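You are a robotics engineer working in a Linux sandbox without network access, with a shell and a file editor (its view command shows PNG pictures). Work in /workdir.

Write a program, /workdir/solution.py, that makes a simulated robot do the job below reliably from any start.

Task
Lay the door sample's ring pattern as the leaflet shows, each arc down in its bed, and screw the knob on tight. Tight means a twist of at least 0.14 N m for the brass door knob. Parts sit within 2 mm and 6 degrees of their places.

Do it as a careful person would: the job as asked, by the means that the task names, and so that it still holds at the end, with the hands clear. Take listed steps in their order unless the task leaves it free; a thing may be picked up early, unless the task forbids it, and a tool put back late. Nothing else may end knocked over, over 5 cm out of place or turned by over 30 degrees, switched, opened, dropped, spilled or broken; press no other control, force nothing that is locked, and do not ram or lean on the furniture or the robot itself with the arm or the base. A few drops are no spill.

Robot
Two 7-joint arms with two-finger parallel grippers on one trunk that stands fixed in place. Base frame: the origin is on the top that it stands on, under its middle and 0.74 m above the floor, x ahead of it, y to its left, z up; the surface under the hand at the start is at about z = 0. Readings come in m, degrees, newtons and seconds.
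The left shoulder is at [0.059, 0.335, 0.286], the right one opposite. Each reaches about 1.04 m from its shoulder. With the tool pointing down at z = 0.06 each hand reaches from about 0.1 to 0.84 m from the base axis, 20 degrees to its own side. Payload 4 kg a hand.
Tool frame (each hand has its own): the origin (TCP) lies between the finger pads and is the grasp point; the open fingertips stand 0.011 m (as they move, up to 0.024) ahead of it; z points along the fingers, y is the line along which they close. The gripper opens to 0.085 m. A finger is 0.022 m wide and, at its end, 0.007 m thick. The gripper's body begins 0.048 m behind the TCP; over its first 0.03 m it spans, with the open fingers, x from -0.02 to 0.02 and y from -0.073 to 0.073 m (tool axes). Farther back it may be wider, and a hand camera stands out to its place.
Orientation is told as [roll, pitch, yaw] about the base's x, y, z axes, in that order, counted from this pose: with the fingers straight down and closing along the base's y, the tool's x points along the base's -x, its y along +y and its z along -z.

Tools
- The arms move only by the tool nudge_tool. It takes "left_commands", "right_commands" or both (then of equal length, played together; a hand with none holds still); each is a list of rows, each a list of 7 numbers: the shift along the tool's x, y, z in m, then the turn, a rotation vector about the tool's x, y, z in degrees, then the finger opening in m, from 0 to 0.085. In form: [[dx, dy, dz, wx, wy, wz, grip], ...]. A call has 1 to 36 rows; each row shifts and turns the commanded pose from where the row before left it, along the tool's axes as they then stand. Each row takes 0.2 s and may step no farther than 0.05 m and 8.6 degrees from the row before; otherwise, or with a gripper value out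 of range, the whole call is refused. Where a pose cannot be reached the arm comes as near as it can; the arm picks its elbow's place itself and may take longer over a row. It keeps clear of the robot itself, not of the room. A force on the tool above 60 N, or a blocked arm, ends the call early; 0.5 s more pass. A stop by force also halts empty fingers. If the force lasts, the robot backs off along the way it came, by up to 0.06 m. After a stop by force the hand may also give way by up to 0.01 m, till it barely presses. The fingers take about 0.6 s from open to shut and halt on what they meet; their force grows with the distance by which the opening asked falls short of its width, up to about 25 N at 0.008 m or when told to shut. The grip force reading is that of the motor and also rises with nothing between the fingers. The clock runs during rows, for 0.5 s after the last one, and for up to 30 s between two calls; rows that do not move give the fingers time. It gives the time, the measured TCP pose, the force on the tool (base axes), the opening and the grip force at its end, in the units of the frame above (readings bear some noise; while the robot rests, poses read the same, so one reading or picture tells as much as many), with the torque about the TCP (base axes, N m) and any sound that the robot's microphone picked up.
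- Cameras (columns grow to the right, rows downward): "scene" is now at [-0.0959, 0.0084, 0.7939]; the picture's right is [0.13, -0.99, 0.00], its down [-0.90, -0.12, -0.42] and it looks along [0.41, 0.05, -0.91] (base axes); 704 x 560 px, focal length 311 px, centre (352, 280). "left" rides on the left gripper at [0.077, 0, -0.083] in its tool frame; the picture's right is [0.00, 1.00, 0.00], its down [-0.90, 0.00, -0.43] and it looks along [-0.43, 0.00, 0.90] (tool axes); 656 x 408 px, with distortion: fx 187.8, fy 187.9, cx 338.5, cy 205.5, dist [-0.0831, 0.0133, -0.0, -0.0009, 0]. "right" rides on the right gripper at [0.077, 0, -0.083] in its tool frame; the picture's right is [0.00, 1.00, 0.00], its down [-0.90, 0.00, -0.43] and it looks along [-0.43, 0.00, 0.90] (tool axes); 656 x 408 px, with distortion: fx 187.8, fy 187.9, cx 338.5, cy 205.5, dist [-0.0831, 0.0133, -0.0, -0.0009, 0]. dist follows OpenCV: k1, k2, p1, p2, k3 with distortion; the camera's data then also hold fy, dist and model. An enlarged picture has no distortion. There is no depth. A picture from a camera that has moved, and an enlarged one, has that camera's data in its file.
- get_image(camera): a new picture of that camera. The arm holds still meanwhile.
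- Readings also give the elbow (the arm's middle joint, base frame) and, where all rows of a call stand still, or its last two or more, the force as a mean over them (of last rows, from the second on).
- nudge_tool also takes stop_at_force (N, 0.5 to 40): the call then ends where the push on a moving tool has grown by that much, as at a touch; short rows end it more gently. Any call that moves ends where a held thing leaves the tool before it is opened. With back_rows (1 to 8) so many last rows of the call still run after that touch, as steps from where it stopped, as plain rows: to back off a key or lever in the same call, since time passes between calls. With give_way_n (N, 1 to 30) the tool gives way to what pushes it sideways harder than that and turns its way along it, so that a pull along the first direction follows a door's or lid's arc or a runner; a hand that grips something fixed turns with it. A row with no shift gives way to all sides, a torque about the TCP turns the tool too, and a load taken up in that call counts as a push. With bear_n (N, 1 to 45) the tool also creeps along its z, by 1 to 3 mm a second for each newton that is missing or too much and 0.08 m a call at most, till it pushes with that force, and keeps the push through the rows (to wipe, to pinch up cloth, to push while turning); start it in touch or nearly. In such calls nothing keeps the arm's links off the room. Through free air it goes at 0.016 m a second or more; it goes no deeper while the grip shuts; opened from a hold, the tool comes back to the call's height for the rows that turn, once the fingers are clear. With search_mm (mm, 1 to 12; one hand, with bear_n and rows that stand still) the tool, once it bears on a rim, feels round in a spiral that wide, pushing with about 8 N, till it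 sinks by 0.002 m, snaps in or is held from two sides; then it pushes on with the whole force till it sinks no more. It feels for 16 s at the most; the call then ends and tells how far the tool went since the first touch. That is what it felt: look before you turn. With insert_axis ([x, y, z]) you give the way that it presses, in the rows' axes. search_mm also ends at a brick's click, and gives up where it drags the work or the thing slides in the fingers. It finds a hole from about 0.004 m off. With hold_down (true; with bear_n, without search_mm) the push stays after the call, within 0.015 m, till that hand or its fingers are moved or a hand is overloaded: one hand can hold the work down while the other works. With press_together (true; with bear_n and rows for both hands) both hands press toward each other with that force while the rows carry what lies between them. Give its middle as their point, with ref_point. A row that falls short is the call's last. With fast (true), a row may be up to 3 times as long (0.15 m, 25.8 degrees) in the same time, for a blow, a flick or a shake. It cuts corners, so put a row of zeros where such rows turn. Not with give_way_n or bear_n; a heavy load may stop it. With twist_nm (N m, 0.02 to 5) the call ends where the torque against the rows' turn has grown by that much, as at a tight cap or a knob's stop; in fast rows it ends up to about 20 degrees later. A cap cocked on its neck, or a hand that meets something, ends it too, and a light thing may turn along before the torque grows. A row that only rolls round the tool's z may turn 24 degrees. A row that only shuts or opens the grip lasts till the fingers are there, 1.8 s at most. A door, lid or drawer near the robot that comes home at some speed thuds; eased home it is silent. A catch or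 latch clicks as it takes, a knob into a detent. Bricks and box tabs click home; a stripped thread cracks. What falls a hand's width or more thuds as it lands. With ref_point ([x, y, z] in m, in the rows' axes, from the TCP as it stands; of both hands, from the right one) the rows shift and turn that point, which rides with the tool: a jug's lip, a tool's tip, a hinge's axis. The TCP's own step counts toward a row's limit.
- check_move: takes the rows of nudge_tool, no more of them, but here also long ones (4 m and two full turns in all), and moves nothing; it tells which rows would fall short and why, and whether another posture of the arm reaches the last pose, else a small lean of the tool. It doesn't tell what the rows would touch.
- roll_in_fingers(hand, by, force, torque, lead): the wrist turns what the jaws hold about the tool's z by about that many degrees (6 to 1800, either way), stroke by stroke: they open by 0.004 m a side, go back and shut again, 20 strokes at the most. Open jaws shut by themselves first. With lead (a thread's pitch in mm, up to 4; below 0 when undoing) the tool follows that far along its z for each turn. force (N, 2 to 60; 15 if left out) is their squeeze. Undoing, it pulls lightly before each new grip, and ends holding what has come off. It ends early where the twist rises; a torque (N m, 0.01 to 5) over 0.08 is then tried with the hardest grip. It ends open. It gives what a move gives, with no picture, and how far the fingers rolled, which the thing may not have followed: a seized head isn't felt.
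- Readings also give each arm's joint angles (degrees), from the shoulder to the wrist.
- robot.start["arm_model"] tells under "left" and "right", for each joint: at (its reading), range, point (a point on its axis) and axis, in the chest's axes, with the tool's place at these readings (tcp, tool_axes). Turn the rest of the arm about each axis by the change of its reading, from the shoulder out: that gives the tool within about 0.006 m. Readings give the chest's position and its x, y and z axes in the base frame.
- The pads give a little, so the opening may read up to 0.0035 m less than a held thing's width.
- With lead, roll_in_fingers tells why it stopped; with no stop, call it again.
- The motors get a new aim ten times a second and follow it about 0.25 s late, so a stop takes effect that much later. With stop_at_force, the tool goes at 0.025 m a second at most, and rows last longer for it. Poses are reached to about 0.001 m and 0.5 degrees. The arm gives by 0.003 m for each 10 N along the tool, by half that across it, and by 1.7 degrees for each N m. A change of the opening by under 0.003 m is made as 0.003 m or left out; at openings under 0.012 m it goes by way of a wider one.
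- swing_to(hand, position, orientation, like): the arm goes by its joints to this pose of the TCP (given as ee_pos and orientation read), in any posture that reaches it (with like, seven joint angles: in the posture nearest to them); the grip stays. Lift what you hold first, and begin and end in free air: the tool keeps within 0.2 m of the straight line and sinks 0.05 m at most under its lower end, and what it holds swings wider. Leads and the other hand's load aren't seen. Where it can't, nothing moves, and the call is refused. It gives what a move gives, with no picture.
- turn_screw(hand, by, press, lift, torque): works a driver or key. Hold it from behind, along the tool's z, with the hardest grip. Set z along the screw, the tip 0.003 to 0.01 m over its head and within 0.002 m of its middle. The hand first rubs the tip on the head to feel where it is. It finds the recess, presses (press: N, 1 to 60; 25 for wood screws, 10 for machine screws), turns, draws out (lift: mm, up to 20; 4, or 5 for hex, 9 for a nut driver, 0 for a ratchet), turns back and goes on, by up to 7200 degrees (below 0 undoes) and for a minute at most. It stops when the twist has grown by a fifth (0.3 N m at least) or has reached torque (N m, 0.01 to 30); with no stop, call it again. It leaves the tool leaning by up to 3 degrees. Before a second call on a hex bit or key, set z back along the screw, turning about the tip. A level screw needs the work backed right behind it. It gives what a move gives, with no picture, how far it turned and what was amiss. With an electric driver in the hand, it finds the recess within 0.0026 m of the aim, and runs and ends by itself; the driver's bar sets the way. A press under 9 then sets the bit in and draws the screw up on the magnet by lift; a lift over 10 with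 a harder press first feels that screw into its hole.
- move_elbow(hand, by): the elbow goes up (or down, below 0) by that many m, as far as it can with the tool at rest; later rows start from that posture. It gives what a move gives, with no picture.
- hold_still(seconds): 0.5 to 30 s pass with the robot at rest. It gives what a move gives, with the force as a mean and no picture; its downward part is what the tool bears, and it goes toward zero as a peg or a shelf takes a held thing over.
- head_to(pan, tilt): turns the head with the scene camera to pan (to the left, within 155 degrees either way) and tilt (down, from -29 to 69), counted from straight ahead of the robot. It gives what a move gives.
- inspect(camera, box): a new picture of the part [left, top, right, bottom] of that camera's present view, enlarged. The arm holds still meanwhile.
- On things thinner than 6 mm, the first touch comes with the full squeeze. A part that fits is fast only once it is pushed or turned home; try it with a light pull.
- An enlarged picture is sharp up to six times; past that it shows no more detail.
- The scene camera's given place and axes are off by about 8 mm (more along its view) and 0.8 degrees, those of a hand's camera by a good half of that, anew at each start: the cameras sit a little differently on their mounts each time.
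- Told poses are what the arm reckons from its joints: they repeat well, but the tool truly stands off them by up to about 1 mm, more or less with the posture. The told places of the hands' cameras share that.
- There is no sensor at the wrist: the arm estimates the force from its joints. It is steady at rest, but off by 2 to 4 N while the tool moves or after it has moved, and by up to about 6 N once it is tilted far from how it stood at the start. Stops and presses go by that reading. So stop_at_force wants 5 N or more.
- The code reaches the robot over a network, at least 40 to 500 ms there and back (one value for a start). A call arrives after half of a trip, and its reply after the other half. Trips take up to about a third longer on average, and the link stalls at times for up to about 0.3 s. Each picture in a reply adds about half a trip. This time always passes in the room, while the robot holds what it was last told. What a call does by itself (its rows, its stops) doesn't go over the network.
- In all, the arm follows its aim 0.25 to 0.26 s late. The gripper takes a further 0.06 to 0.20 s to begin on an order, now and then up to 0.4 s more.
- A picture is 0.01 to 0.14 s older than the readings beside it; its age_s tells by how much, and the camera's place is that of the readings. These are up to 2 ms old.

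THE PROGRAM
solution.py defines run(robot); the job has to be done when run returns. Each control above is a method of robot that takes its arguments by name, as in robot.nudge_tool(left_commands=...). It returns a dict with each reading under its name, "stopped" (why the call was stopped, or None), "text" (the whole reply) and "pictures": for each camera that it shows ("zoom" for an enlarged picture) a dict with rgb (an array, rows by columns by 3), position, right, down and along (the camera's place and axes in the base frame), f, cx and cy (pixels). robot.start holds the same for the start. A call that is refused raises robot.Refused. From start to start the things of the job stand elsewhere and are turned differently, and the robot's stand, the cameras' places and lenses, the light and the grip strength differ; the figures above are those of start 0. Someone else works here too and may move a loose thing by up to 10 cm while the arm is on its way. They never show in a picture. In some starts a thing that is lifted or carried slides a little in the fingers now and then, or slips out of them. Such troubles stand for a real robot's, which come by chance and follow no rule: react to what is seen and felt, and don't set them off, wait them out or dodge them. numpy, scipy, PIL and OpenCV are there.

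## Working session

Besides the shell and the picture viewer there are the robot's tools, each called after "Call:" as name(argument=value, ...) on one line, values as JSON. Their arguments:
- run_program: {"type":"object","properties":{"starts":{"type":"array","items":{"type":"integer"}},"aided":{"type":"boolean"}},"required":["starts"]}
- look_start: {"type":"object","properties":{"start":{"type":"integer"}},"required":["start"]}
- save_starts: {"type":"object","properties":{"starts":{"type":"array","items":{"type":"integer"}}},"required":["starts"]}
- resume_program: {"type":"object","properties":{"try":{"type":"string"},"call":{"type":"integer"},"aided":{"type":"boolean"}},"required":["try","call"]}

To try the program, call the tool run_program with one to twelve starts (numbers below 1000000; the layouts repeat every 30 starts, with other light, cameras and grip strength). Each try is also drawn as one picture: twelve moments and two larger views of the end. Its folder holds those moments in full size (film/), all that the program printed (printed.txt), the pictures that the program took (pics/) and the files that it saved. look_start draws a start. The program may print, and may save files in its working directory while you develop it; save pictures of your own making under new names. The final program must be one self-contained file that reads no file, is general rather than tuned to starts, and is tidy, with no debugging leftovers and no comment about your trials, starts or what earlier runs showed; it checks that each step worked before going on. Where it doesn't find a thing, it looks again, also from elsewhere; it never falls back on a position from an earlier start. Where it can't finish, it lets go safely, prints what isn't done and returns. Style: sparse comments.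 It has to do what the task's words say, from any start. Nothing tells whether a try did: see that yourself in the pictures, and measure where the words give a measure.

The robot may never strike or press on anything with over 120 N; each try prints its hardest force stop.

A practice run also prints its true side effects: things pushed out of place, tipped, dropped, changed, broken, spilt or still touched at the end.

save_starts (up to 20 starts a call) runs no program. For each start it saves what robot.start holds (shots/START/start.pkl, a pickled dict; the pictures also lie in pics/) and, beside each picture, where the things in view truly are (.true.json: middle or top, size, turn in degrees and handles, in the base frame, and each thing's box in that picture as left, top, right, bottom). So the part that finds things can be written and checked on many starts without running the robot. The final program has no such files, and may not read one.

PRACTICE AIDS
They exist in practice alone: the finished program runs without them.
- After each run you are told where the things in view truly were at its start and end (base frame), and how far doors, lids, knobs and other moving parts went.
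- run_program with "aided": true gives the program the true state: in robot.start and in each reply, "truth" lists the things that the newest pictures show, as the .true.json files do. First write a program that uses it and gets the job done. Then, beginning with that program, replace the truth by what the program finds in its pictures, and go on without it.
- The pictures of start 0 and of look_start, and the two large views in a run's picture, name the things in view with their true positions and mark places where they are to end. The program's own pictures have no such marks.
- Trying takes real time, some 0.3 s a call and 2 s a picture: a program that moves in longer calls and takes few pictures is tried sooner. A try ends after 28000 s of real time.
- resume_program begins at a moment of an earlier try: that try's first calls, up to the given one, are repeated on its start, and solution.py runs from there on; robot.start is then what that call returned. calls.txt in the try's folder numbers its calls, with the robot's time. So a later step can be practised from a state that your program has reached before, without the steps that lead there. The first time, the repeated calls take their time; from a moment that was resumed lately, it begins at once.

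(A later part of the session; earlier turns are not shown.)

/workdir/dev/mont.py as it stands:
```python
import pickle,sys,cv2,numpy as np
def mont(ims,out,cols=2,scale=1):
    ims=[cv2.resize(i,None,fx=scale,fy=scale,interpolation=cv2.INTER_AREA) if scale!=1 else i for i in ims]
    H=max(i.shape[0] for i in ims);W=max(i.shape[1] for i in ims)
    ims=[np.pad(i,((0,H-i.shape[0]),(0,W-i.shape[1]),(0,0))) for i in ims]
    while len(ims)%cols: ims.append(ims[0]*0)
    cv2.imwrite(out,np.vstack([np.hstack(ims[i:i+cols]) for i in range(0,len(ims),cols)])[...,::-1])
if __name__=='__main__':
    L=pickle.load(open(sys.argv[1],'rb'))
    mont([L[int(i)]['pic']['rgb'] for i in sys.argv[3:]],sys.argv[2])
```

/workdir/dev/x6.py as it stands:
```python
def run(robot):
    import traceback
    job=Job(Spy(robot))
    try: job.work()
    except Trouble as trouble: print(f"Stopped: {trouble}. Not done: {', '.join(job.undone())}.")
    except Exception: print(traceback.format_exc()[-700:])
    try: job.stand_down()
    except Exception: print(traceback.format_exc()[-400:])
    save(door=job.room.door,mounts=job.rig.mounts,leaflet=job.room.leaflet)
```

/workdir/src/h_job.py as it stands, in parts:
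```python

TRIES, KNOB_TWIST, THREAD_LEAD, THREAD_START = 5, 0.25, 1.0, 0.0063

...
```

```bash
cd /workdir; cat src/b_vision.py src/c_fixtures.py
```

```text
FINEST_PIXEL = 0.00025
NUDGES = [frame(step[:3], step[3:]) for step in np.eye(6) * 1e-5]
ON_TABLE = (0.02, 0.02, 1e-4, 1e-4, 1e-4, 0.5)
ANYHOW = (0.02, 0.02, 0.02, 0.3, 0.3, 0.5)


class View:
    """A picture without distortion; mount corrects the camera's told place."""

    def __init__(self, camera, picture, mount, distance=1.0):
        self.camera, self.mount = camera, mount
        self.told = camera_frame(picture)
        scale = min(1.0, distance / picture["f"] / FINEST_PIXEL)
        self.focal = picture["f"] * scale
        self.centre = np.array([picture["cx"], picture["cy"]]) * scale - 0.5
        rgb = cv2.resize(np.asarray(picture["rgb"], np.float32), None, fx=scale, fy=scale, interpolation=cv2.INTER_AREA)
        self.log = np.log(cv2.GaussianBlur(rgb, (0, 0), 0.8) + 12)
        red, green, blue = np.moveaxis(self.log, 2, 0)
        self.warm, self.green, self.light = red - blue, 2 * green - red - blue, (red + green) / 2
        self.hidden, self.blockers = np.zeros(self.warm.shape, np.uint8), []

    @property
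    def pose(self):
        return self.told @ self.mount

    def project(self, points):
        rays = local(self.pose, points)
        return rays[..., :2] / np.maximum(rays[..., 2:], 1e-3) * self.focal + self.centre

    def ground(self, pixels, height):
        pose = self.pose
        rays = np.c_[(pixels - self.centre) / self.focal, np.ones(len(pixels))] @ pose[:3, :3].T
        return pose[:3, 3] + rays * (height - pose[2, 3]) / np.minimum(rays[:, 2:], -1e-3)

    def sample(self, image, points):
        pixels = self.project(points)
        where = [pixels[..., 1], pixels[..., 0]]
        if image.ndim == 2:
            return map_coordinates(image, where, order=1, cval=np.nan, output=float)
        return np.stack([map_coordinates(image[..., c], where, order=1, cval=np.nan) for c in range(3)], -1)

    def silhouette(self, pieces, grow=0):
        mask = np.zeros_like(self.hidden)
        for piece in pieces:
            piece = piece[local(self.pose, piece)[:, 2] > 0.005]
            if len(piece) < 3:
                continue
            hull = cv2.convexHull(np.clip(self.project(piece) * 8, -1e5, 1e5).round().astype(np.int32))
            cv2.fillConvexPoly(mask, hull, 1, shift=3)
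        return cv2.dilate(mask, np.ones((2 * grow + 1,) * 2, np.uint8))

    def hide(self, pieces=()):
        """Mark what the robot and these further convex pieces cover."""
        self.hidden = self.silhouette(self.blockers + list(pieces), 2)

    def pixel_size(self, point):
        return max(0.03, local(self.pose, point)[2]) / self.focal


def camera_frame(picture):
    axes = np.array([picture["right"], picture["down"], picture["along"]]).T
    return frame(picture["position"], Rotation.from_matrix(axes).as_rotvec())


def find_edges(view, points, normals, span, style):
    """Search along each normal; gives the pixels found, their normals and which of them count.

    style is "first" (the innermost edge), "strongest" or "wall" (the middle of a bright band).
    """
    size = view.pixel_size(points.mean(0))
    step = 0.4 * size
    flank = max(2, round(0.0011 / step)) if style == "wall" else 0
    half = int(max(span, 1.5 * size) / step) + flank + 1
    lines = points[:, None] + np.arange(-half, half + 1)[None, :, None] * step * normals[:, None]
    pixels = view.project(lines)
    tangent = view.project(points + step * np.cross(normals, np.linalg.svd(normals[::3])[2][2])) - pixels[:, half]
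    across = tangent[:, ::-1] * (1, -1) / np.maximum(np.linalg.norm(tangent, axis=1, keepdims=True), 1e-9)
    pitch = np.maximum(np.abs(((pixels[:, half + 1] - pixels[:, half]) * across).sum(1)), 0.05)[:, None]
    if style == "wall":
        slope = np.gradient(view.sample(view.light, lines), axis=1) / pitch
        strength = np.pad((slope[:, :-2 * flank] - slope[:, 2 * flank:]) / 2, ((0, 0), (flank, flank)), "edge")
    else:
        strength = np.sqrt((np.gradient(view.sample(view.log, lines), axis=1) ** 2).mean(2)) / pitch
    seen = np.isfinite(strength).all(1) & (np.nan_to_num(view.sample(view.hidden, lines), nan=1).max(1) == 0)
    strength = np.nan_to_num(strength)
    before, middle, after = strength[:, :-2], strength[:, 1:-1], strength[:, 2:]
    floor = np.maximum(0.025, 0.3 * strength.max(1, keepdims=True))
    peaks = (middle > before) & (middle >= after) & (middle > floor)
    index = (peaks if style == "first" and span > 0.0016 else peaks * middle).argmax(1)
    rows = np.arange(len(points))
    low, top, high = before[rows, index], middle[rows, index], after[rows, index]
    part = np.clip((high - low) / np.maximum(4 * top - 2 * low - 2 * high, 1e-9), -0.5, 0.5)[:, None]
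    found = pixels[rows, index + 1] + part * (pixels[rows, index + 2] - pixels[rows, index]) / 2
    return found, across, seen & peaks.any(1), seen


def fit(views, guess, groups, spread, spans):
    """Move a frame until its model edges lie on the pictures'; spread is how far it may go, axis by axis.

    groups are (points, normals, style). Gives the frame and, view by view, which points fit and which are in sight.
    """
    points = np.vstack([group[0] for group in groups])
    pose, spread = guess, np.asarray(spread, float)

    def project(place):
        return np.vstack([view.project(apply(place, points)) for view in views])

    for span in spans:
        size = np.mean([view.pixel_size(apply(pose, points.mean(0))) for view in views])
        searches = [find_edges(view, apply(pose, line), normals @ pose[:3, :3].T, span, style)
                    for view in views for line, normals, style in groups]
        found, across, good, seen = (np.concatenate(column) for column in zip(*searches))
        width = max(0.7, 0.0007 / size, span / size / 4)
        for _ in range(4):
            here = project(pose)
            miss = ((found - here) * across).sum(1)
            slopes = np.stack([((project(pose @ nudge) - here) * across).sum(1) / 1e-5 for nudge in NUDGES], 1)
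            weight = good / (1 + (miss / width) ** 2) ** 2 / 2.0
            change = np.linalg.solve((slopes.T * weight) @ slopes + np.diag(spread ** -2),
                                     (slopes.T * weight) @ miss - between(guess, pose) / spread ** 2)
            pose = pose @ frame(change[:3], change[3:])
    fits = good & (np.abs(miss) < max(1.0, 0.0007 / size))
    return pose, fits.reshape(len(views), -1), seen.reshape(len(views), -1)


def share(fits, seen):
    return fits.sum() / max(1, seen.sum())


def fit_part(views, part, spread, spans, pivot=np.eye(4)):
    """The part where the pictures show it; its score is the share of its edges in sight that fit.

    The spread is told in the axes of pivot, a frame in the part's.
    """
    points, normals = knob_edges() if part.kind == "knob" else arc_edges(part.kind)
    edges = (local(pivot, points), normals @ pivot[:3, :3], "strongest" if part.kind == "knob" else "first")
    pose, fits, seen = fit(views, part.pose @ pivot, [edges], spread, spans)
    score = share(fits, seen) * (fits.sum() > 12)
    if part.kind != "knob":
        score = min(score, 0.3 + share(fits[:, ARC_ENDS], seen[:, ARC_ENDS]))
    return Part(part.kind, part.colour, pose @ np.linalg.inv(pivot), score), fits, seen


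def fit_along(fitter, part):
    """Fit a part, trying places along an arc's curve until an end shows where it should."""
    best = fitter(part)
    for distance in () if part.kind == "knob" else (0.004, -0.004, 0.008, -0.008, 0.012, -0.012):
        if best.score < 0.7:
            best = max(best, fitter(part.slid(distance)), key=lambda fitted: fitted.score)
    return best


def fit_held(view, part, tool, sink):
    """A part between flat pads: an arc can slide along itself, and sink or pitch by about so much, but little else."""
    if part.kind == "knob":
        return fit_part([view], part, (0.001, 0.001, sink, sink * 20, sink * 20, 1e-4), (0.004, 0.002, 0.0012))[0]
    radius = ARCS[part.kind][0]

    def fitter(guess):
        x, y, _ = local(guess.pose, tool[:3, 3])
        spread, pivot = (0.0005, 0.0004, sink, sink * 20, 1e-4, 0.001 / radius), flat(-radius, yaw=np.arctan2(y, x + radius))
        return fit_part([view], guess, spread, (0.003, 0.002, 0.0015, 0.0012), pivot)[0]

    return fit_along(fitter, part)


def arc_colour(view, part):
    """The colour of an arc's top face, or None if that isn't one of the set."""
    face = apply(part.pose, np.vstack([arc_line(part.kind, offset, 25, 0.005)[0] for offset in (-0.003, 0, 0.003)]))
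    face = face[view.sample(view.hidden, face) == 0]
    if len(face) < 9:
        return None
    warm, green = np.median(view.sample(view.warm, face)), np.median(view.sample(view.green, face))
    if warm < 0 and green > 0.17:
        return "teal"
    if warm > 0.1 and green > 0.17 and green + warm / 4 > 0.26:
        return "gold"
    return "cream" if -0.1 < warm < 0.45 and -0.05 < green < 0.2 else None


def arc_guesses(view, top):
    """Smooth patches of the picture that have about the shape of an arc's top face at this height."""
    slope = np.sqrt((cv2.Sobel(view.log, -1, 1, 0) ** 2 + cv2.Sobel(view.log, -1, 0, 1) ** 2).mean(2)) / 8
    models = {kind: arc_line(kind, 0, 60)[0] for kind in ARCS}
    for limit in (0.02, 0.035, 0.055, 0.085):
        smooth = ((slope < limit) & (view.hidden == 0)).astype(np.uint8)
        _, labels, stats, _ = cv2.connectedComponentsWithStats(smooth, connectivity=4)
        for label in 1 + np.flatnonzero((stats[1:, 4] > 15) & (stats[1:, 4] < 60000)):
            left, upper, width, height, area = stats[label]
            pixels = np.argwhere(labels[upper:upper + height, left:left + width] == label)[::1 + area // 600, ::-1]
            patch = view.ground(pixels + (left, upper), top)
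            middle = patch.mean(0)
            variances, axes = np.linalg.eigh(np.cov(patch[:, :2].T))
            across, along = ((patch - middle)[:, :2] @ axes).T
            outward = axes[:, 0] * (-1 if (across * along ** 2).mean() > 0 else 1)
            for kind, line in models.items():
                if not 0.7 < np.sqrt(variances[1]) / line[:, 1].std() < 1.3:
                    continue
                pose = flat(*middle, np.arctan2(outward[1], outward[0])) @ frame(-line.mean(0))
                radius = ARCS[kind][0]
                offset = np.linalg.norm(local(pose, patch) + (radius, 0, 0), axis=1) - radius
                if np.sqrt((offset ** 2).mean()) < 0.0058:
                    yield Part(kind, None, pose)


def find_arcs(view, wanted):
    """Arcs that a picture shows whole and flat on the table, at places for which wanted(point) holds."""
    found = []
    for guess in arc_guesses(view, ARC_HEIGHT):
        if not wanted(guess.place) or view.pixel_size(guess.place) > 0.002:
            continue
        if any(part.score > 0.9 and part.distance(guess.place[None])[0] < 0.002 and part.length >= guess.length for part in found):
            continue
        part, fits, seen = fit_part([view], guess, ON_TABLE, (0.006, 0.004, 0.002))
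        sides = [fits[:, side].mean() for side in ARC_SIDES]
        if part.score > 0.78 and min(sides) > 0.4:
            part.colour = arc_colour(view, part)
            found += [part] if part.colour in COLOURS[part.kind] else []
    return distinct(found)


def find_strays(views, wanted):
    """Arcs that lie anyhow, as several views agree on them; wanted(part) tells which may be."""
    found = []
    for view, top in itertools.product(views, (0.018, 0.035, 0.048)):
        for guess in arc_guesses(view, top):
            if not wanted(guess) or overlap(guess, [part for part in found if part.score > 0.85]):
                continue
            rough = fit_part([view], guess, ANYHOW, (0.006, 0.004, 0.002))[0]
            if rough.score < 0.65 or not wanted(rough):
                continue
            part = fit_along(lambda start: fit_part(views, start, ANYHOW, (0.006, 0.004, 0.002, 0.0015))[0], rough)
            part.colour = arc_colour(view, part)
            found += [part] if part.score > 0.65 and part.colour and wanted(part) else []
    return distinct(found)


def distinct(parts):
    """The parts without those that overlap a better one."""
    kept = []
    for part in sorted(parts, key=lambda part: -part.score - part.length):
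        if not overlap(part, kept):
            kept.append(part)
    return kept


def find_knobs(view, wanted):
    """Brass blobs with the outline of a standing knob."""
    brass = (view.green > 0.15) & (view.warm > 0.15) & (view.hidden == 0)
    count, labels, stats, middles = cv2.connectedComponentsWithStats(cv2.morphologyEx(brass.astype(np.uint8), cv2.MORPH_OPEN, np.ones((3, 3))))
    found = []
    for label in range(1, count):
        place = view.ground(middles[label:label + 1], 0.024)[0]
        if not wanted(place) or not 0.0004 < stats[label, 4] * view.pixel_size(place) ** 2 < 0.003:
            continue
        knob = Part("knob", "brass", flat(*place[:2], KNOB_HEIGHT))
        shape = view.silhouette(knob.slices()) > 0
        if not shape.any():
            continue
        knob.pose[:2, 3] += (place - view.ground(np.argwhere(shape)[:, ::-1].mean(0)[None], 0.024)[0])[:2]
        shape, blob = view.silhouette(knob.slices()) > 0, labels == label
        if (shape & blob).sum() > 0.5 * (shape | blob).sum():
            knob = fit_part([view], knob, ON_TABLE, (0.005, 0.003, 0.0012))[0]
            found += [knob] if knob.score > 0.65 else []
    return found


def best_match(view, image, template, bases, reach, cell=0.0025):
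    """Slide a template over the picture in the plane of each base frame; gives the best frame and its score."""
    margin = int(reach / cell)
    size = np.array(template.shape) + 2 * margin
    corners = np.array([(0, 0), (size[0] - 1, 0), (0, size[1] - 1), size - 1])
    best = (None, -1.0)
    for base in bases:
        pixels = view.project(apply(base, np.c_[(corners - (size - 1) / 2) * cell, np.zeros(4)]))
        warp = cv2.getPerspectiveTransform(np.float32(corners[:, ::-1]), np.float32(pixels))
        above = cv2.warpPerspective(image, warp, tuple(size[::-1]), flags=cv2.INTER_LINEAR | cv2.WARP_INVERSE_MAP,
                                    borderValue=float(np.median(image)))
        _, score, _, where = cv2.minMaxLoc(cv2.matchTemplate(above, template, cv2.TM_CCOEFF_NORMED))
        if score > best[1]:
            best = (base @ flat(*(np.array(where[::-1]) - margin) * cell), score)
    return best


def cells(half_x, half_y, cell=0.0025):
    return np.meshgrid(*(np.arange(-round(half / cell), round(half / cell) + 1) * cell for half in (half_x, half_y)), indexing="ij")


def find_door(view, bases, reach):
    """The door's frame as this picture tells it, or None."""
    x, y = cells(DOOR_HALF - 0.005, DOOR_HALF - 0.005)
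    radii = {kind: np.hypot(x, y) for kind in ARCS} | {"corner": np.hypot(abs(x) - CORNER_CENTRE, abs(y) - CORNER_CENTRE)}
    template = sum(abs(radii[kind] - ARCS[kind][0]) < WALL_OFFSET + 0.001 for kind in ARCS).astype(np.float32)
    rise = flat(z=(DOOR_TOP + WALL_TOP) / 2)
    guess, score = best_match(view, view.warm, template, [base @ rise for base in bases], reach)
    if score < 0.4:
        return None
    door, fits, seen = fit([view], guess @ np.linalg.inv(rise), [WALLS], (0.02, 0.02, 0.01, 0.02, 0.02, 0.1), (0.005, 0.003, 0.002))
    return door if share(fits, seen) > 0.6 and fits.sum() > 200 else None


def face_name_plate(view, door):
    """Turn the door's frame by quarters until the brass plate lies on its -x side."""
    x, y = cells(0.005, 0.03)
    strip = np.c_[x.ravel() - DOOR_HALF - 0.012, y.ravel(), np.full(x.size, 0.008)]
    turns = [door @ flat(yaw=quarter * np.pi / 2) for quarter in range(4)]
    return max(turns, key=lambda turn: np.nan_to_num(view.sample(view.green + view.light, apply(turn, strip))).mean())


def find_leaflet(view, around):
    """The leaflet's frame, from the step between the table and its white foot, or None."""
    x, y = cells(0.0125, LEAFLET_HALF + 0.015)
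    template = ((x > 0) & (abs(y) < LEAFLET_HALF)).astype(np.float32)
    guess, score = best_match(view, view.light - view.warm, template, [around @ flat(yaw=yaw * DEG) for yaw in range(-30, 31, 2)], 0.15)
    if score < 0.6:
        return None
    leaflet, fits, seen = fit([view], guess, [(*leaflet_edges(), "strongest")], ON_TABLE, (0.006, 0.003))
    return leaflet if share(fits, seen) > 0.5 and fits.sum() > 40 else None


def calibrate(sightings, door):
    """The door's frame and each camera's mount from pairs of a view and the door in its camera's frame."""
    cameras = sorted({view.camera for view, _ in sightings})

    def unpack(values):
        mounts = {camera: frame(row[:3], row[3:]) for camera, row in zip(cameras, values[3:].reshape(-1, 6))}
        return flat(values[0], values[1], 0, values[2]), mounts

    def misses(values):
        place, mounts = unpack(values)
        out = [values[3:] / np.tile([0.005, 0.005, 0.012] + [0.6 * DEG] * 3, len(cameras))]
        for view, seen in sightings:
            noise = 0.0005 + seen[2, 3] / view.focal
            out.append(between(place, view.told @ mounts[view.camera] @ seen) / (noise * np.array([1, 1, 2, 10, 10, 5])))
        return np.concatenate(out)

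    start = np.r_[door[:2, 3], yaw_of(door), np.zeros(6 * len(cameras))]
    return unpack(least_squares(misses, start, loss="soft_l1", f_scale=2.0, x_scale=0.01).x)
```

```bash
cd /workdir; cat src/d_motion.py src/e_rig.py
```

```text
WRIST, UPPER_ARM, FOREARM = 0.3095, 0.4208, 0.3143
JOINT_MARGIN = np.array([5, 5, 5, 8, 5, 4, 10]) * DEG
# Spheres round the gripper's body, camera and wrist in the tool's frame: x, y, z, radius.
HAND_BODY = np.array([(0, 0, -z, 0.042) for z in (0.09, 0.115, 0.14, 0.17)] + [(0, 0, -z, 0.05) for z in (0.2, 0.235, 0.27, 0.31)]
                     + [(0.08, 0, -0.102, 0.026), (0.055, 0.025, -0.155, 0.034), (0.055, -0.025, -0.155, 0.034), (-0.03, 0, -0.15, 0.035)])
MAST_BOXES = (((-0.048, -0.048, 0), (0.048, 0.048, 0.042)), ((-0.09, -0.027, 0), (0.069, 0.027, 0.101)))
MAST_ROD = (np.array([0, 0, 0.1]), np.array([-0.1, 0, 0.7]), 0.025)
DOOR_BOXES = (((-DOOR_HALF, -DOOR_HALF, 0), (DOOR_HALF, DOOR_HALF, DOOR_TOP)), ((-0.122, -0.122, 0), (0.122, 0.122, WALL_TOP)),
              ((-0.156, -0.046, 0), (0, 0.046, 0.012)), ((-0.012, -0.154, 0), (0.012, 0.154, 0.008)), ((-0.003, -0.003, 0), (0.003, 0.003, 0.031)))


class Arm:
    """Kinematics of one arm, for many postures at once."""

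    def __init__(self, start, hand):
        model = start["arm_model"][hand]
        chest = np.eye(4)
        chest[:3] = np.c_[np.transpose(start["chest axes"]), start["chest position"]]
        self.zero, self.limits = np.radians(model["at"]), np.radians(model["range"])
        self.points, axes = apply(chest, model["point"]), np.array(model["axis"]) @ chest[:3, :3].T
        self.axes = axes / np.linalg.norm(axes, axis=1, keepdims=True)
        self.tool = chest @ frame(model["tcp"], Rotation.from_matrix(np.transpose(model["tool_axes"])).as_rotvec())
        self.shoulder = np.r_[self.points[0, :2], self.points[1, 2]]

    def forward(self, postures):
        """Tool frames, and the places and axes of the joints."""
        postures = np.atleast_2d(postures)
        chain, points, axes = np.tile(np.eye(4), (len(postures), 1, 1)), [], []
        for point, axis, angles in zip(self.points, self.axes, (postures - self.zero).T):
            points.append(chain[:, :3, :3] @ point + chain[:, :3, 3])
            axes.append(chain[:, :3, :3] @ axis)
            link = np.tile(np.eye(4), (len(postures), 1, 1))
            link[:, :3, :3] = Rotation.from_rotvec(angles[:, None] * axis).as_matrix()
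            link[:, :3, 3] = point - link[:, :3, :3] @ point
            chain = chain @ link
        return chain @ self.tool, np.stack(points, 1), np.stack(axes, 1)

    def solve(self, poses, near=None):
        """Elbow-up postures for tool frames; rows of nan where there is none."""
        poses = np.reshape(poses, (-1, 4, 4))
        reach = poses[:, :3, 3] - WRIST * poses[:, :3, 2] - self.shoulder
        span = np.clip(np.linalg.norm(reach, axis=1), 0.2, 0.73)
        postures = np.zeros((len(poses), 7))
        postures[:, 0] = np.arctan2(reach[:, 1], reach[:, 0])
        postures[:, 1] = np.arctan2(np.hypot(*reach.T[:2]), reach[:, 2]) - np.arccos((UPPER_ARM ** 2 + span ** 2 - FOREARM ** 2) / (2 * UPPER_ARM * span))
        postures[:, 3] = np.arccos((span ** 2 - UPPER_ARM ** 2 - FOREARM ** 2) / (2 * UPPER_ARM * FOREARM))
        postures[:, 5] = 45 * DEG
        if near is not None:
            postures[:] = near
        free = [0, 1, 3, 4, 5, 6]
        for _ in range(30):
            tools, points, axes = self.forward(postures)
            turn = Rotation.from_matrix(poses[:, :3, :3] @ tools[:, :3, :3].transpose(0, 2, 1)).as_rotvec()
            miss = np.c_[poses[:, :3, 3] - tools[:, :3, 3], 0.3 * turn]
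            slopes = np.concatenate([np.cross(axes, tools[:, None, :3, 3] - points), 0.3 * axes], 2)[:, free]
            step = np.linalg.solve(slopes @ slopes.transpose(0, 2, 1) + 1e-4 * np.eye(6), slopes @ miss[..., None])[..., 0]
            postures[:, free] += step / np.maximum(1, abs(step).max(1, keepdims=True) / 0.5)
        postures = (postures + np.pi) % (2 * np.pi) - np.pi
        postures[(np.linalg.norm(miss, axis=1) > 0.001) | ~self.allows(postures)] = np.nan
        return postures

    def allows(self, postures):
        margins = np.c_[JOINT_MARGIN, JOINT_MARGIN]
        margins[3] = (18 * DEG, 1.5 * DEG)
        return ((postures > self.limits[:, 0] + margins[:, 0]) & (postures < self.limits[:, 1] - margins[:, 1])).all(-1)

    def rods(self, posture):
        """The arm as rods (start, end, radius): column, upper arm, forearm and hand."""
        tools, points, _ = self.forward(posture)
        return [(self.shoulder * (1, 1, 0), self.shoulder, 0.05), (self.shoulder, points[0, 3], 0.06),
                (points[0, 3], points[0, 5], 0.055), (points[0, 5], apply(tools[0], (0, 0, -0.07)), 0.1)]


def hand_spheres(opening, held=None):
    """Centres and radii that outline the hand and what it holds, in the tool's frame."""
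    ribs = finger_ribs(opening)
    ribs = np.concatenate([ribs[:, :-1] * (1 - share) + ribs[:, 1:] * share for share in (0, 1 / 3, 2 / 3)] + [ribs[:, -1:]], 1)
    skin = np.vstack([(ribs[:, :, :2] * (1 - share) + ribs[:, :, 2:] * share).reshape(-1, 3) for share in np.linspace(0, 1, 5)])
    skin = skin if held is None else np.vstack([skin, np.unique(held.points(), axis=0)])
    return np.vstack([skin, HAND_BODY[:, :3]]), np.r_[np.zeros(len(skin)), HAND_BODY[:, 3]]


class Room:
    """What is known of the table: the door, the leaflet, the loose parts and the parts laid so far."""

    def __init__(self):
        self.door = self.leaflet = None
        self.loose, self.laid = [], []

    def over_table(self, point):
        return -0.06 < point[0] < 0.78 and abs(point[1] - self.door[1, 3]) < TABLE_HALF

    def on_door(self, points):
        return abs(local(self.door, points)[..., :2]).max(-1) < DOOR_HALF

    def missing(self):
        return INVENTORY - Counter(part.name for part in self.loose + self.laid)

    def register(self, found):
        """Take in fresh sightings; one part too many means that the nearest of its kind has been moved."""
        self.loose = [part for part in self.loose if not overlap(part, found)]
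        for new in found:
            twins = [part for part in self.loose if part.name == new.name and part not in found]
            if twins and new.name not in self.missing():
                self.loose.remove(min(twins, key=lambda part: np.linalg.norm(part.place - new.place)))
            self.loose.append(new)

    def fixture_distance(self, points):
        """Distance from all that a hand has to keep well clear of."""
        gaps = [box_distance(points, *box) - 0.006 for box in MAST_BOXES] + [rod_distance(points, *MAST_ROD) - 0.015]
        if self.door is not None:
            gaps += [TABLE_HALF + 0.1 - abs(points[:, 1] - self.door[1, 3]), 0.87 - points[:, 0]]
        if self.leaflet is not None:
            x, y, z = local(self.leaflet, points).T
            front = (LEAFLET_LEAN * z - x) / np.hypot(1, LEAFLET_LEAN)
            gaps.append(outside(np.c_[np.maximum(front, x - LEAFLET_DEPTH), abs(y) - LEAFLET_HALF - 0.005, z - LEAFLET_TOP]) - 0.005)
        return np.min(gaps, axis=0)

    def low_distance(self, points, ignore=()):
        """Distance from the door and the parts."""
        gaps = [part.distance(points) for part in self.loose + self.laid if part not in ignore]
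        if self.door is not None:
            gaps += [box_distance(local(self.door, points), *box) for box in DOOR_BOXES]
        return np.min(gaps + [np.ones(len(points))], axis=0)

    def clearance(self, arm, postures, opening, rods, held=None, ignore=()):
        """The least free distance of the arm and its load in each posture; rods are those of the other arm."""
        tools, joints, _ = arm.forward(postures)
        centres, radii = hand_spheres(opening, held)
        hand = centres @ tools[:, :3, :3].transpose(0, 2, 1) + tools[:, None, :3, 3]
        shares = np.linspace(0.2, 1, 5)[:, None]
        links = np.concatenate([joints[:, None, a] * (1 - shares) + joints[:, None, b] * shares for a, b in ((1, 3), (3, 5))], 1)
        points, radii = np.concatenate([hand, links], 1), np.r_[radii, np.full(10, 0.055)]
        gaps = self.fixture_distance(points.reshape(-1, 3)).reshape(points.shape[:2])
        gaps = np.min([gaps, points[..., 2]] + [rod_distance(points, *rod) - 0.02 for rod in rods], axis=0)
        gaps[:, :-10] = np.minimum(gaps[:, :-10], rod_distance(hand, arm.shoulder * (1, 1, 0), arm.shoulder, 0.058))
        low = points[..., 2] - radii < 0.08
        gaps[low] = np.minimum(gaps[low], self.low_distance(points[low], ignore))
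        return (gaps - radii).min(1)


def sweep(postures, step=2.5 * DEG):
    """Postures at small steps along straight joint moves through the given ones."""
    legs = [np.linspace(a, b, 2 + int((abs(b - a) * (2, 2, 1, 2, 1, 1, 0.4)).max() / step)) for a, b in zip(postures[:-1], postures[1:])]
    return np.vstack(legs)


def find_route(arm, start, goal, clearance):
    """Postures that lead from start to goal by straight joint moves in free air, or None."""
    needed = min(0.01, clearance(np.array([start, goal])).min() - 0.001)
    random = np.random.default_rng(0)
    routes = []
    for trial in range(400):
        count = 0 if trial == 0 else 1 + trial % 2
        spread = min(1.0, 0.15 + trial / 150)
        vias = start + np.sort(random.random((count, 1)), axis=0) * (goal - start)
        detour = random.normal(size=(count, 7)) * spread * np.array([20, 20, 0, 25, 0, 0, 50]) * DEG
        detour[:, 5] = -detour[:, 1] - detour[:, 3]
        if not arm.allows(vias + detour).all():
            continue
        route = [start, *(vias + detour), goal]
        postures = sweep(route)
        if clearance(postures[::4]).min() >= needed and clearance(postures).min() >= needed:
            routes.append((len(postures) + 300 * arm.forward(postures)[0][:, 2, 3].max(), route[1:]))
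            if trial == 0 or len(routes) == 6:
                break
    return min(routes, key=lambda entry: entry[0])[1] if routes else None


class Trouble(Exception):
    """A step didn't work; it may be tried another way."""


class Refusal(Trouble):
    pass


class Slip(Trouble):
    def __init__(self, part):
        super().__init__(f"the {part.name} slipped out")
        self.part = part


REST = np.array([0, -15, 0, 70, 0, 60, 0]) * DEG
OVERLOOK = np.array([0, -10, 0, 80, 0, 110, 0]) * DEG
BALL = np.array([v for v in itertools.product((-1, 0, 1), repeat=3) if any(v)])
BALL = 1.08 * BALL / np.linalg.norm(BALL, axis=1, keepdims=True)


def other(hand):
    return HANDS[1 - HANDS.index(hand)]


class Rig:
    """The robot's moves and pictures, in terms of frames."""

    def __init__(self, robot, room):
        self.robot, self.room, self.reading = robot, room, robot.start
        self.arms = {hand: Arm(robot.start, hand) for hand in HANDS}
        self.aim = {hand: self.tool(hand) for hand in HANDS}
        self.opening = dict.fromkeys(HANDS, 0.085)
        self.held = dict.fromkeys(HANDS)
        self.lenses = robot.start["pictures"]
        self.mounts = {camera: np.eye(4) for camera in ("scene", *HANDS)}
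        self.eyes = {hand: np.linalg.inv(self.tool(hand)) @ camera_frame(self.lenses[hand]) for hand in HANDS}

    def tool(self, hand):
        turn = Rotation.from_euler("xyz", self.reading[f"{hand}_orientation"], degrees=True)
        return frame(self.reading[f"{hand}_ee_pos"], turn.as_rotvec()) @ DOWN

    def posture(self, hand):
        return np.radians(self.reading[f"{hand}_joint angles"])

    def width(self, hand):
        return self.reading[f"{hand}_gripper_width"]

    def carried(self, hand):
        return self.held[hand].at(self.tool(hand) @ self.held[hand].pose)

    def call(self, control, **arguments):
        try:
            self.reading = getattr(self.robot, control)(**arguments)
        except self.robot.Refused as refusal:
            raise Refusal(f"{control} was refused: {refusal}") from None
        for hand, part in self.held.items():
            if part and (self.width(hand) < 0.008 or "left the tool" in (self.reading["stopped"] or "")):
                self.held[hand], self.aim[hand] = None, self.tool(hand)
                raise Slip(part.at(self.tool(hand) @ part.pose))
        return self.reading["stopped"]

    def rows(self, hand, start, goal, step=0.02):
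        """Rows that lead the tool along a straight line."""
        way = between(start, goal)
        count = int(min(36, max(np.linalg.norm(way[:3]) / step, np.linalg.norm(way[3:]) / (6 * DEG)) + 1))
        shifts = Rotation.from_rotvec(-np.arange(count)[:, None] * way[3:] / count).apply(way[:3] / count)
        return [[*shift.tolist(), *(way[3:] / count / DEG).tolist(), float(self.opening[hand])] for shift in shifts]

    def move(self, hand, goal, step=0.02, **options):
        """Go straight to a frame; gives the reason if the move was stopped."""
        stopped = self.call("nudge_tool", **{f"{hand}_commands": self.rows(hand, self.aim[hand], goal, step)}, **options)
        arrived = not stopped and np.linalg.norm(between(goal, self.tool(hand))[:3]) < 0.003
        self.aim[hand] = goal if arrived else self.tool(hand)
        return stopped

    def follow(self, hand, poses, **options):
        """Go through frames that lie close together, a row for each."""
        rows = [row for a, b in zip([self.aim[hand], *poses], poses) for row in self.rows(hand, a, b)]
        stopped = self.call("nudge_tool", **{f"{hand}_commands": rows}, **options)
        self.aim[hand] = self.tool(hand)
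        return stopped

    def grip(self, hand, opening):
        self.opening[hand] = opening
        self.call("nudge_tool", **{f"{hand}_commands": [[0.0] * 6 + [float(opening)]]})

    def clearance(self, hand, postures, opening=None, held=None, ignore=(), other_posture=None):
        rods = self.arms[other(hand)].rods(self.posture(other(hand)) if other_posture is None else other_posture)
        return self.room.clearance(self.arms[hand], postures, self.opening[hand] if opening is None else opening, rods, held, ignore)

    def swing(self, hand, posture, pose=None, halvings=2):
        pose = self.arms[hand].forward(posture)[0][0] if pose is None else pose
        orientation = Rotation.from_matrix((pose @ DOWN)[:3, :3]).as_euler("xyz", degrees=True)
        try:
            stopped = self.call("swing_to", hand=hand, position=pose[:3, 3].tolist(), orientation=orientation.tolist(), like=(posture / DEG).tolist())
        except Refusal:
            if not halvings:
                raise
            self.swing(hand, (self.posture(hand) + posture) / 2, None, halvings - 1)
            return self.swing(hand, posture, pose, halvings - 1)
        self.aim[hand] = self.tool(hand) if stopped else pose
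        if stopped:
            raise Trouble(f"the {hand} arm was stopped: {stopped}")

    def travel(self, hand, posture, pose=None):
        """Take the arm through free air to a posture, whose exact tool frame may be given."""
        start, held = self.posture(hand), self.held[hand]
        if pose is None and abs(posture - start).max() < 4 * DEG:
            return
        opening = self.width(hand) if held else None
        route = find_route(self.arms[hand], start, posture, lambda postures: self.clearance(hand, postures, opening, held))
        if route is None:
            raise Trouble(f"no free way for the {hand} arm")
        stops = []
        for a, b in zip([start] + route, route):
            stops += list(np.linspace(a, b, 2 + int(abs(b - a)[:6].max() / (50 * DEG)))[1:])
        for stop in stops[:-1]:
            self.swing(hand, stop)
        self.swing(hand, posture, pose)

    def picture(self, camera, box, distance=1.0):
        """An enlarged view, with the robot and the leaflet marked as hidden."""
        zoom = self.robot.inspect(camera=camera, box=[float(edge) for edge in box])["pictures"]["zoom"]
        view = View(camera, zoom, self.mounts[camera], distance)
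        for hand in HANDS:
            tool, ribs = self.tool(hand), finger_ribs(self.width(hand))
            view.blockers += [apply(tool, np.vstack(pair)) for finger in ribs for pair in zip(finger[:-1], finger[1:])]
            view.blockers += [apply(tool, sphere[:3]) + BALL * sphere[3] for sphere in HAND_BODY if hand != camera]
        rods = [rod for hand in HANDS for rod in self.arms[hand].rods(self.posture(hand))[:3]] + [MAST_ROD]
        view.blockers += [np.vstack([start + BALL * radius, end + BALL * radius]) for start, end, radius in rods]
        view.blockers += [np.array(list(itertools.product(*zip(*box)))) for box in MAST_BOXES]
        view.hide()
        return view

    def look(self, hand, points):
        """A view from a hand's camera, enlarged to show these points."""
        lens = self.lenses[hand]
        rays = local(self.tool(hand) @ self.eyes[hand] @ self.mounts[hand], points)
        distance = max(0.05, rays[:, 2].mean())
        rays = np.clip(rays[:, :2] / np.maximum(rays[:, 2:], 1e-3), (-1.3, -1.1), (1.3, 1.1))
        square = (rays ** 2).sum(1, keepdims=True)
        pixels = rays * (1 + lens["dist"][0] * square + lens["dist"][1] * square ** 2) * lens["f"] + (lens["cx"], lens["cy"])
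        size = np.array(lens["rgb"].shape[1::-1])
        half = np.maximum(np.ptp(pixels, axis=0) / 2, size / 12)
        middle = np.clip((pixels.min(0) + pixels.max(0)) / 2, half, size - half)
        return self.picture(hand, np.r_[np.maximum(middle - half, 0), np.minimum(middle + half, size)], distance)
```

```bash
cd /workdir; cat src/f_plan.py; cat dev/lib.py dev/t17.py dev/show.py
```

```text
PAD_HALF, BED_GRIP, TABLE_GRIP = 0.011, 0.0085, 0.0105
CARRY, LOOK_BACK, NEAR_BACK = 0.05, 0.10, 0.035


@dataclass(eq=False)
class Way:
    """How to take a part; hold is the tool's frame in the part's. With rest, it goes there instead of its place."""
    hand: str
    hold: np.ndarray
    width: float
    opening: float
    cost: float
    rest: np.ndarray = None


def raised(pose, height):
    return flat(z=height) @ pose


def backed(pose, distance):
    return pose @ flat(z=-distance)


def grip_width(kind):
    """The opening at which flat pads hold the part."""
    if kind == "knob":
        return KNOB_WIDTH
    inner = ARCS[kind][0] - ARC_WIDTH / 2
    return ARC_WIDTH + inner - np.sqrt(inner ** 2 - PAD_HALF ** 2)


def pinch(spot, width, depth, pitch):
    """The tool's frame for pads that reach so deep under a spot, leaning by pitch about their closing line."""
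    anchor = -PAD_HALF * np.clip(pitch / (45 * DEG), -1, 1)
    sunk = (PAD_HALF - abs(anchor)) * abs(np.sin(pitch)) - depth
    return spot @ flat(z=sunk) @ DOWN @ frame(turn=(0, pitch, 0)) @ frame((-anchor, 0, -fingertip(width)))


def holds(kind, seating):
    """Ways to hold a part as (tool's frame in the part's, width, cost); with seating, only those fit to seat it."""
    width = grip_width(kind)
    for pitch in np.radians([0] if seating else [0, 15, -15, 25, -25, 35, -35, 45, -45, 55, -55]):
        cost = abs(pitch) / (15 * DEG)
        if kind == "knob":
            for yaw in range(0, 360, 15):
                yield flat(z=-0.008, yaw=yaw * DEG) @ DOWN @ frame(turn=(0, pitch, 0)) @ flat(z=0.008 - fingertip(width)), width, cost
            continue
        radius, half = ARCS[kind]
        depths = [(BED_GRIP, 0)] if seating else [(TABLE_GRIP, 0)] if pitch else [(TABLE_GRIP, 0), (0.0055, 1.5)]
        for along, flip, (depth, extra) in itertools.product(np.linspace(-1, 1, 7) * (half * DEG * radius - 0.014), (90, -90), depths):
            spot = flat(-radius, yaw=along / radius) @ flat(radius - (width - ARC_WIDTH) / 2, yaw=flip * DEG)
            yield pinch(spot, width, depth, pitch), width, cost + extra + abs(along) / 0.02
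        if kind == "corner" and not seating:
            x, y, _ = arc_line(kind, ARC_WIDTH / 2, 2)[0][1]
            for shift, flip in itertools.product((0, 0.005, -0.005), (0, np.pi)):
                yield pinch(flat(x + shift, yaw=flip), 2 * y, TABLE_GRIP, pitch), 2 * y, cost + 3 + 100 * abs(shift)


class Planner:
    def __init__(self, rig):
        self.rig, self.room, self.failed = rig, rig.room, []

    def effort(self, hand, tools, opening, ignore, seat=False):
        """What it costs to work with the tool at these frames (inf if it can't), and the postures."""
        arm, tools = self.rig.arms[hand], np.reshape(tools, (-1, 4, 4))
        stages = np.stack([tools, raised(tools, CARRY), backed(tools, NEAR_BACK), backed(tools, 0.07 if seat else LOOK_BACK)], 1)
        postures = arm.solve(stages).reshape(-1, 4, 7)
        costs = np.full(len(tools), np.inf)
        valid = np.nan_to_num(np.ptp(postures, axis=1), nan=np.inf).max(1) < 40 * DEG
        if not valid.any():
            return costs, postures[:, 0]
        gaps = self.rig.clearance(hand, postures[valid].reshape(-1, 7), opening, ignore=ignore, other_posture=REST).reshape(-1, 4)
        elbow, wrist = postures[valid, 0, 3] / DEG, abs(postures[valid, 0, 5]) / DEG
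        costs[valid] = (np.maximum(0, 0.006 - gaps[:, 0]) * (0 if seat else 500) + np.maximum(0, 0.015 - gaps[:, 1:].min(1)) * 100
                        + np.maximum(0, 40 - elbow) / 20 + np.maximum(0, 20 - wrist) / 10
                        + np.where((gaps[:, 0] > 0.0005) & (gaps[:, 1:].min(1) > 0.003), 0, np.inf))
        for failed_hand, failed in self.failed:
            costs += 2.0 * (failed_hand == hand) * (abs(tools - failed).max((1, 2)) < 0.05)
        return costs, postures[:, 0]

    def takes(self, hand, part, seating):
        """The ways in which a hand can take the part, each with its posture."""
        frames, widths, costs = map(np.array, zip(*holds(part.kind, seating)))
        level = abs((part.pose @ frames)[:, 2, 1]) < 0.6
        ways = []
        for width, (play, extra) in itertools.product(np.unique(widths[level]), ((0.012, 0.0), (0.005, 1.0))):
            some = level & (widths == width)
            efforts, postures = self.effort(hand, part.pose @ frames[some], width + play, [part])
            ways += [(Way(hand, hold, width, width + play, cost + extra), posture)
                     for hold, cost, posture in zip(frames[some], costs[some] + efforts, postures) if np.isfinite(cost)]
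        return ways

    def seats(self, hand, part, goal, frames):
        """What it costs to bring a part to its place with each hold, and the postures there."""
        return self.effort(hand, goal.pose @ np.array(frames), grip_width(goal.kind) + 0.005, [part], seat=True)

    def direct(self, part, goal):
        """The best way to take the part straight to its place, or None."""
        ways = []
        for hand in HANDS:
            options = self.takes(hand, part, True)
            if not options:
                continue
            for (way, start), cost, end in zip(options, *self.seats(hand, part, goal, [way.hold for way, _ in options])):
                way.cost += cost + 0.3 * abs(end[6] - start[6]) / np.pi + 0.5 * (abs(self.rig.posture(hand) - REST).max() < 0.1)
                ways += [way] if np.isfinite(way.cost) else []
        return min(ways, key=lambda way: way.cost, default=None)

    def free_poses(self, part):
        """Frames at which the part could lie on the table, clear of everything."""
        poses = np.array([flat(x, y + self.room.door[1, 3], part.height, yaw * DEG) for x in np.arange(0.13, 0.62, 0.035)
                          for y in np.arange(-0.525, 0.53, 0.035) for yaw in range(0, 360, 45)])
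        points = (local(part.pose, part.core())[::2] @ poses[:, :3, :3].transpose(0, 2, 1) + poses[:, None, :3, 3]).reshape(-1, 3)
        gaps = np.minimum(self.room.low_distance(points, [part]), self.room.fixture_distance(points) - 0.03).reshape(len(poses), -1).min(1)
        return poses[gaps > 0.032], gaps[gaps > 0.032]

    def parking(self, hand):
        """The nearest free spot on which the hand can lay what it holds, or None."""
        part = self.rig.carried(hand)
        poses, gaps = self.free_poses(part)
        costs = 3 * np.linalg.norm(poses[:, :3, 3] - part.place, axis=1) + 50 * np.maximum(0, 0.055 - gaps)
        for batch in np.array_split(np.argsort(costs), 1 + len(costs) // 150):
            tools = poses[batch] @ np.linalg.inv(self.rig.held[hand].pose)
            total = costs[batch] + self.effort(hand, tools, self.rig.width(hand) + 0.008, [])[0]
            if np.isfinite(total).any():
                return poses[batch[total.argmin()]]
        return None

    def relay(self, part, goal):
        """A way to lay the part on a free spot from which a hand can take it to its place, or None."""
        plain = [hold for hold, _, cost in holds(part.kind, True) if cost < 0.01]
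        plain = plain[::max(1, len(plain) // 2)]
        poses, gaps = self.free_poses(part)
        costs = np.full(len(poses), np.inf)
        for hand in HANDS:
            reach = np.linalg.norm(poses[:, :2, 3] - self.rig.arms[hand].shoulder[:2], axis=1)
            costs = np.minimum(costs, np.where(abs(reach - 0.47) < 0.18, self.seats(hand, part, goal, plain)[0].min() + 5 * abs(reach - 0.47), np.inf))
        costs += 3 * np.linalg.norm(poses[:, :3, 3] - part.place, axis=1) + 50 * np.maximum(0, 0.055 - gaps)
        order = np.argsort(costs)[:np.isfinite(costs).sum()]
        options = sorted((way for hand in HANDS for way, _ in self.takes(hand, part, False)), key=lambda way: way.cost)
        for way in options[:12]:
            for batch in np.array_split(order, 1 + len(order) // 150):
                total = costs[batch] + self.effort(way.hand, poses[batch] @ way.hold, way.opening, [part])[0]
                for index in batch[np.argsort(total)[:min(3, np.isfinite(total).sum())]]:
                    if self.direct(part.at(poses[index]), goal):
                        way.rest = poses[index]
                        return way
        return None
import glob,pickle,json,numpy as np,cv2,time
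from mont import mont
def load(*names):
    g={'__name__':'sol'};import types,sys
    m=types.ModuleType('sol');sys.modules['sol']=m
    for n in names or sorted(glob.glob('/workdir/src/[a-h]_*.py')):
        exec(compile(open(n).read(),n,'exec'),m.__dict__)
    return m
def truth(s):
    T={}
    for c in ['scene','left','right']:
        for t in json.load(open(f'/workdir/shots/{s%30}/pics/000_{c}.true.json'))['things']: T[(t['name'],tuple(t['centre']))]=t
    return list(T.values())
def draw(S,v,rgb,parts,scale=1):
    im=cv2.resize(rgb,None,fx=scale,fy=scale,interpolation=cv2.INTER_CUBIC)
    for p in parts:
        e=S.knob_edges() if p.kind=='knob' else S.arc_edges(p.kind)
        for u in v.project(S.apply(p.pose,e[0])): cv2.circle(im,tuple((((u+.5)*scale-.5)*16).astype(int)),10,(255,0,0),-1,cv2.LINE_AA,4)
    return im
def logof(run):
    L=pickle.load(open(sorted(glob.glob(glob.glob(f'/workdir/runs/{run}*')[0]+'/log*.pkl'))[-1],'rb'))
    for l in L['log']: l['pic']['rgb']=cv2.imdecode(l['pic']['rgb'],1)
    return L
def view(S,l,mounts=None):
    v=S.View(l['h'],l['pic'],l['mount'] if mounts is None else mounts.get(l['h'],np.eye(4)),l.get('dist',1.0));v.blockers=l['blockers'];v.hide();return v
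def mm(S,a,b): return (S.between(a,b)*np.r_[[1e3]*3,[1/S.DEG]*3]).round(1)
def dots(v,rgb,P,ok=None,scale=1,col=(255,0,0)):
    im=cv2.resize(rgb,None,fx=scale,fy=scale,interpolation=cv2.INTER_CUBIC) if scale!=1 else rgb.copy()
    scale=im.shape[1]/v.hidden.shape[1]
    for i,u in enumerate(v.project(P)):
        if abs(u).max()<5000: cv2.circle(im,tuple((((u+.5)*scale-.5)*16).astype(int)),12,col if ok is None or not ok[i] else (0,255,0),-1,cv2.LINE_AA,4)
    return im
def part_of(S,t):
    if 'knob' in t['name']: return S.Part('knob','brass',S.flat(*t['centre'][:2],S.KNOB_HEIGHT))
    c,k,_=t['name'].split();off=(S.arc_edges(k,clear=0)[0][:,0].min()+.0075)/2
    return S.Part(k,c,S.flat(*t['centre'][:2],t['centre'][2]+.007,(t['yaw']+90)*S.DEG)@S.flat(-off))
import types
def world(S,s,door):
    D=S.DEG;st=pickle.load(open(f'/workdir/shots/{s}/start.pkl','rb'));T=truth(s);room=S.Room()
    rig=S.Rig(types.SimpleNamespace(start=st),room);P=S.Planner(rig)
    t=[t for t in T if 'leaf' in t['name']][0];room.leaflet=S.flat(*t['centre'][:2],0,(t['yaw']+90)*D)@S.flat(-.0965)
    room.door=S.flat(*door);room.loose=[part_of(S,t) for t in T if 'leaf' not in t['name']]
    return room,rig,P
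def plot(S,room,centre,half=.15,px=420):
    im=np.full((px,px,3),255,np.uint8);f=lambda P:np.int32((px/2-(np.asarray(P)[:,1::-1]-centre[::-1])/half*px/2))
    cv2.fillConvexPoly(im,f(S.apply(room.door,[(a*.13,b*.13,0) for a,b in((1,1),(1,-1),(-1,-1),(-1,1))])),(90,160,90))
    cv2.fillConvexPoly(im,f(S.apply(room.door,[(a,b*.046,0) for a,b in((-.13,1),(-.13,-1),(-.156,-1),(-.156,1))])),(200,160,90))
    cv2.fillConvexPoly(im,f(S.apply(room.door,[(a*.012,b*.154,0) for a,b in((1,1),(1,-1),(-1,-1),(-1,1))])),(120,120,120))
    cv2.fillConvexPoly(im,cv2.convexHull(f(S.apply(room.leaflet,S.leaflet_corners()))),(200,200,200))
    for p in room.loose:
        for q in p.slices(): cv2.fillConvexPoly(im,cv2.convexHull(f(q)),(0,0,200))
    for c in((0,0),(.06,.33),(.06,-.33)): cv2.circle(im,tuple(f([c])[0].tolist()),int(.047/half*px/2),(0,0,0),-1)
    cv2.rectangle(im,(0,0),(px-1,px-1),(0,0,0));return im
from lib import *
import sys
S=load();D=S.DEG
for run in sys.argv[1:]:
  L=logof(run);G=L['log'];ref=None
  for i,l in enumerate(G):
    tag=l['tag']
    if not(tag.startswith('look/take') or 'line_up' in tag): continue
    tool=S.Rig.tool(types.SimpleNamespace(reading=l['r']),l['h'])
    T=[t for t in l['truth'] if 'arc' in t['name'] or 'knob' in t['name']]
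    tip=S.apply(tool,(0,0,.02));t=min(T,key=lambda t:S.Part.distance(part_of(S,t),tip[None])[0])
    p=part_of(S,t);h=np.linalg.inv(tool)@p.pose
    if 'take' in tag: ref=h
    else:
        d=mm(S,ref,h)
        if abs(d[:3]).max()>1.6 or t['tilt']>1 or abs(d[5])>1.6: print(run,i,t['name'],d[[0,1,2,5]],t['tilt'],t['foot_top_z'])
  print(run,'end',[(t['name'],t['tilt'],t['foot_top_z']) for t in G[-1]['truth'] if 'arc' in t['name'] and t['foot_top_z']!=[.018,.032]])
from lib import *
import sys
S=load();L=logof(sys.argv[1]);ims=[]
for i in map(int,sys.argv[2:]):
    l=L['log'][i];v=view(S,l);im=l['pic']['rgb'].copy();print(i,l['h'],l['tag'],round(l['pic']['f']))
    c,_=cv2.findContours(cv2.resize(v.hidden,im.shape[1::-1]),cv2.RETR_LIST,cv2.CHAIN_APPROX_NONE);cv2.drawContours(im,c,-1,(255,0,255),1)
    E=lambda k:(S.knob_edges() if k=='knob' else S.arc_edges(k))[0]
    for k,c,p in l['loose']+l['laid']: im=dots(v,im,S.apply(p,E(k)))
    for k,c,p in l['held']:
        rig=types.SimpleNamespace(reading=l['r']);im=dots(v,im,S.apply(S.Rig.tool(rig,l['h'])@p,E(k)),col=(0,255,255))
    ims.append(im)
mont(ims,'../v/a.png',cols=min(3,len(ims)))
```

```bash
cd /workdir; sed -i 's/TRIES, KNOB_TWIST, THREAD_LEAD, THREAD_START = 5, 0.25,/TRIES, KNOB_TWIST, THREAD_LEAD, THREAD_START = 5, 0.3,/' src/h_job.py; cat src/[a-h]_*.py dev/hook.py dev/x6.py > solution.py; python -c "import ast;ast.parse(open('solution.py').read())"; ls runs | tail -5
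```

```text
015_start0
015_start3
016_start1
016_start2
017_start4
```

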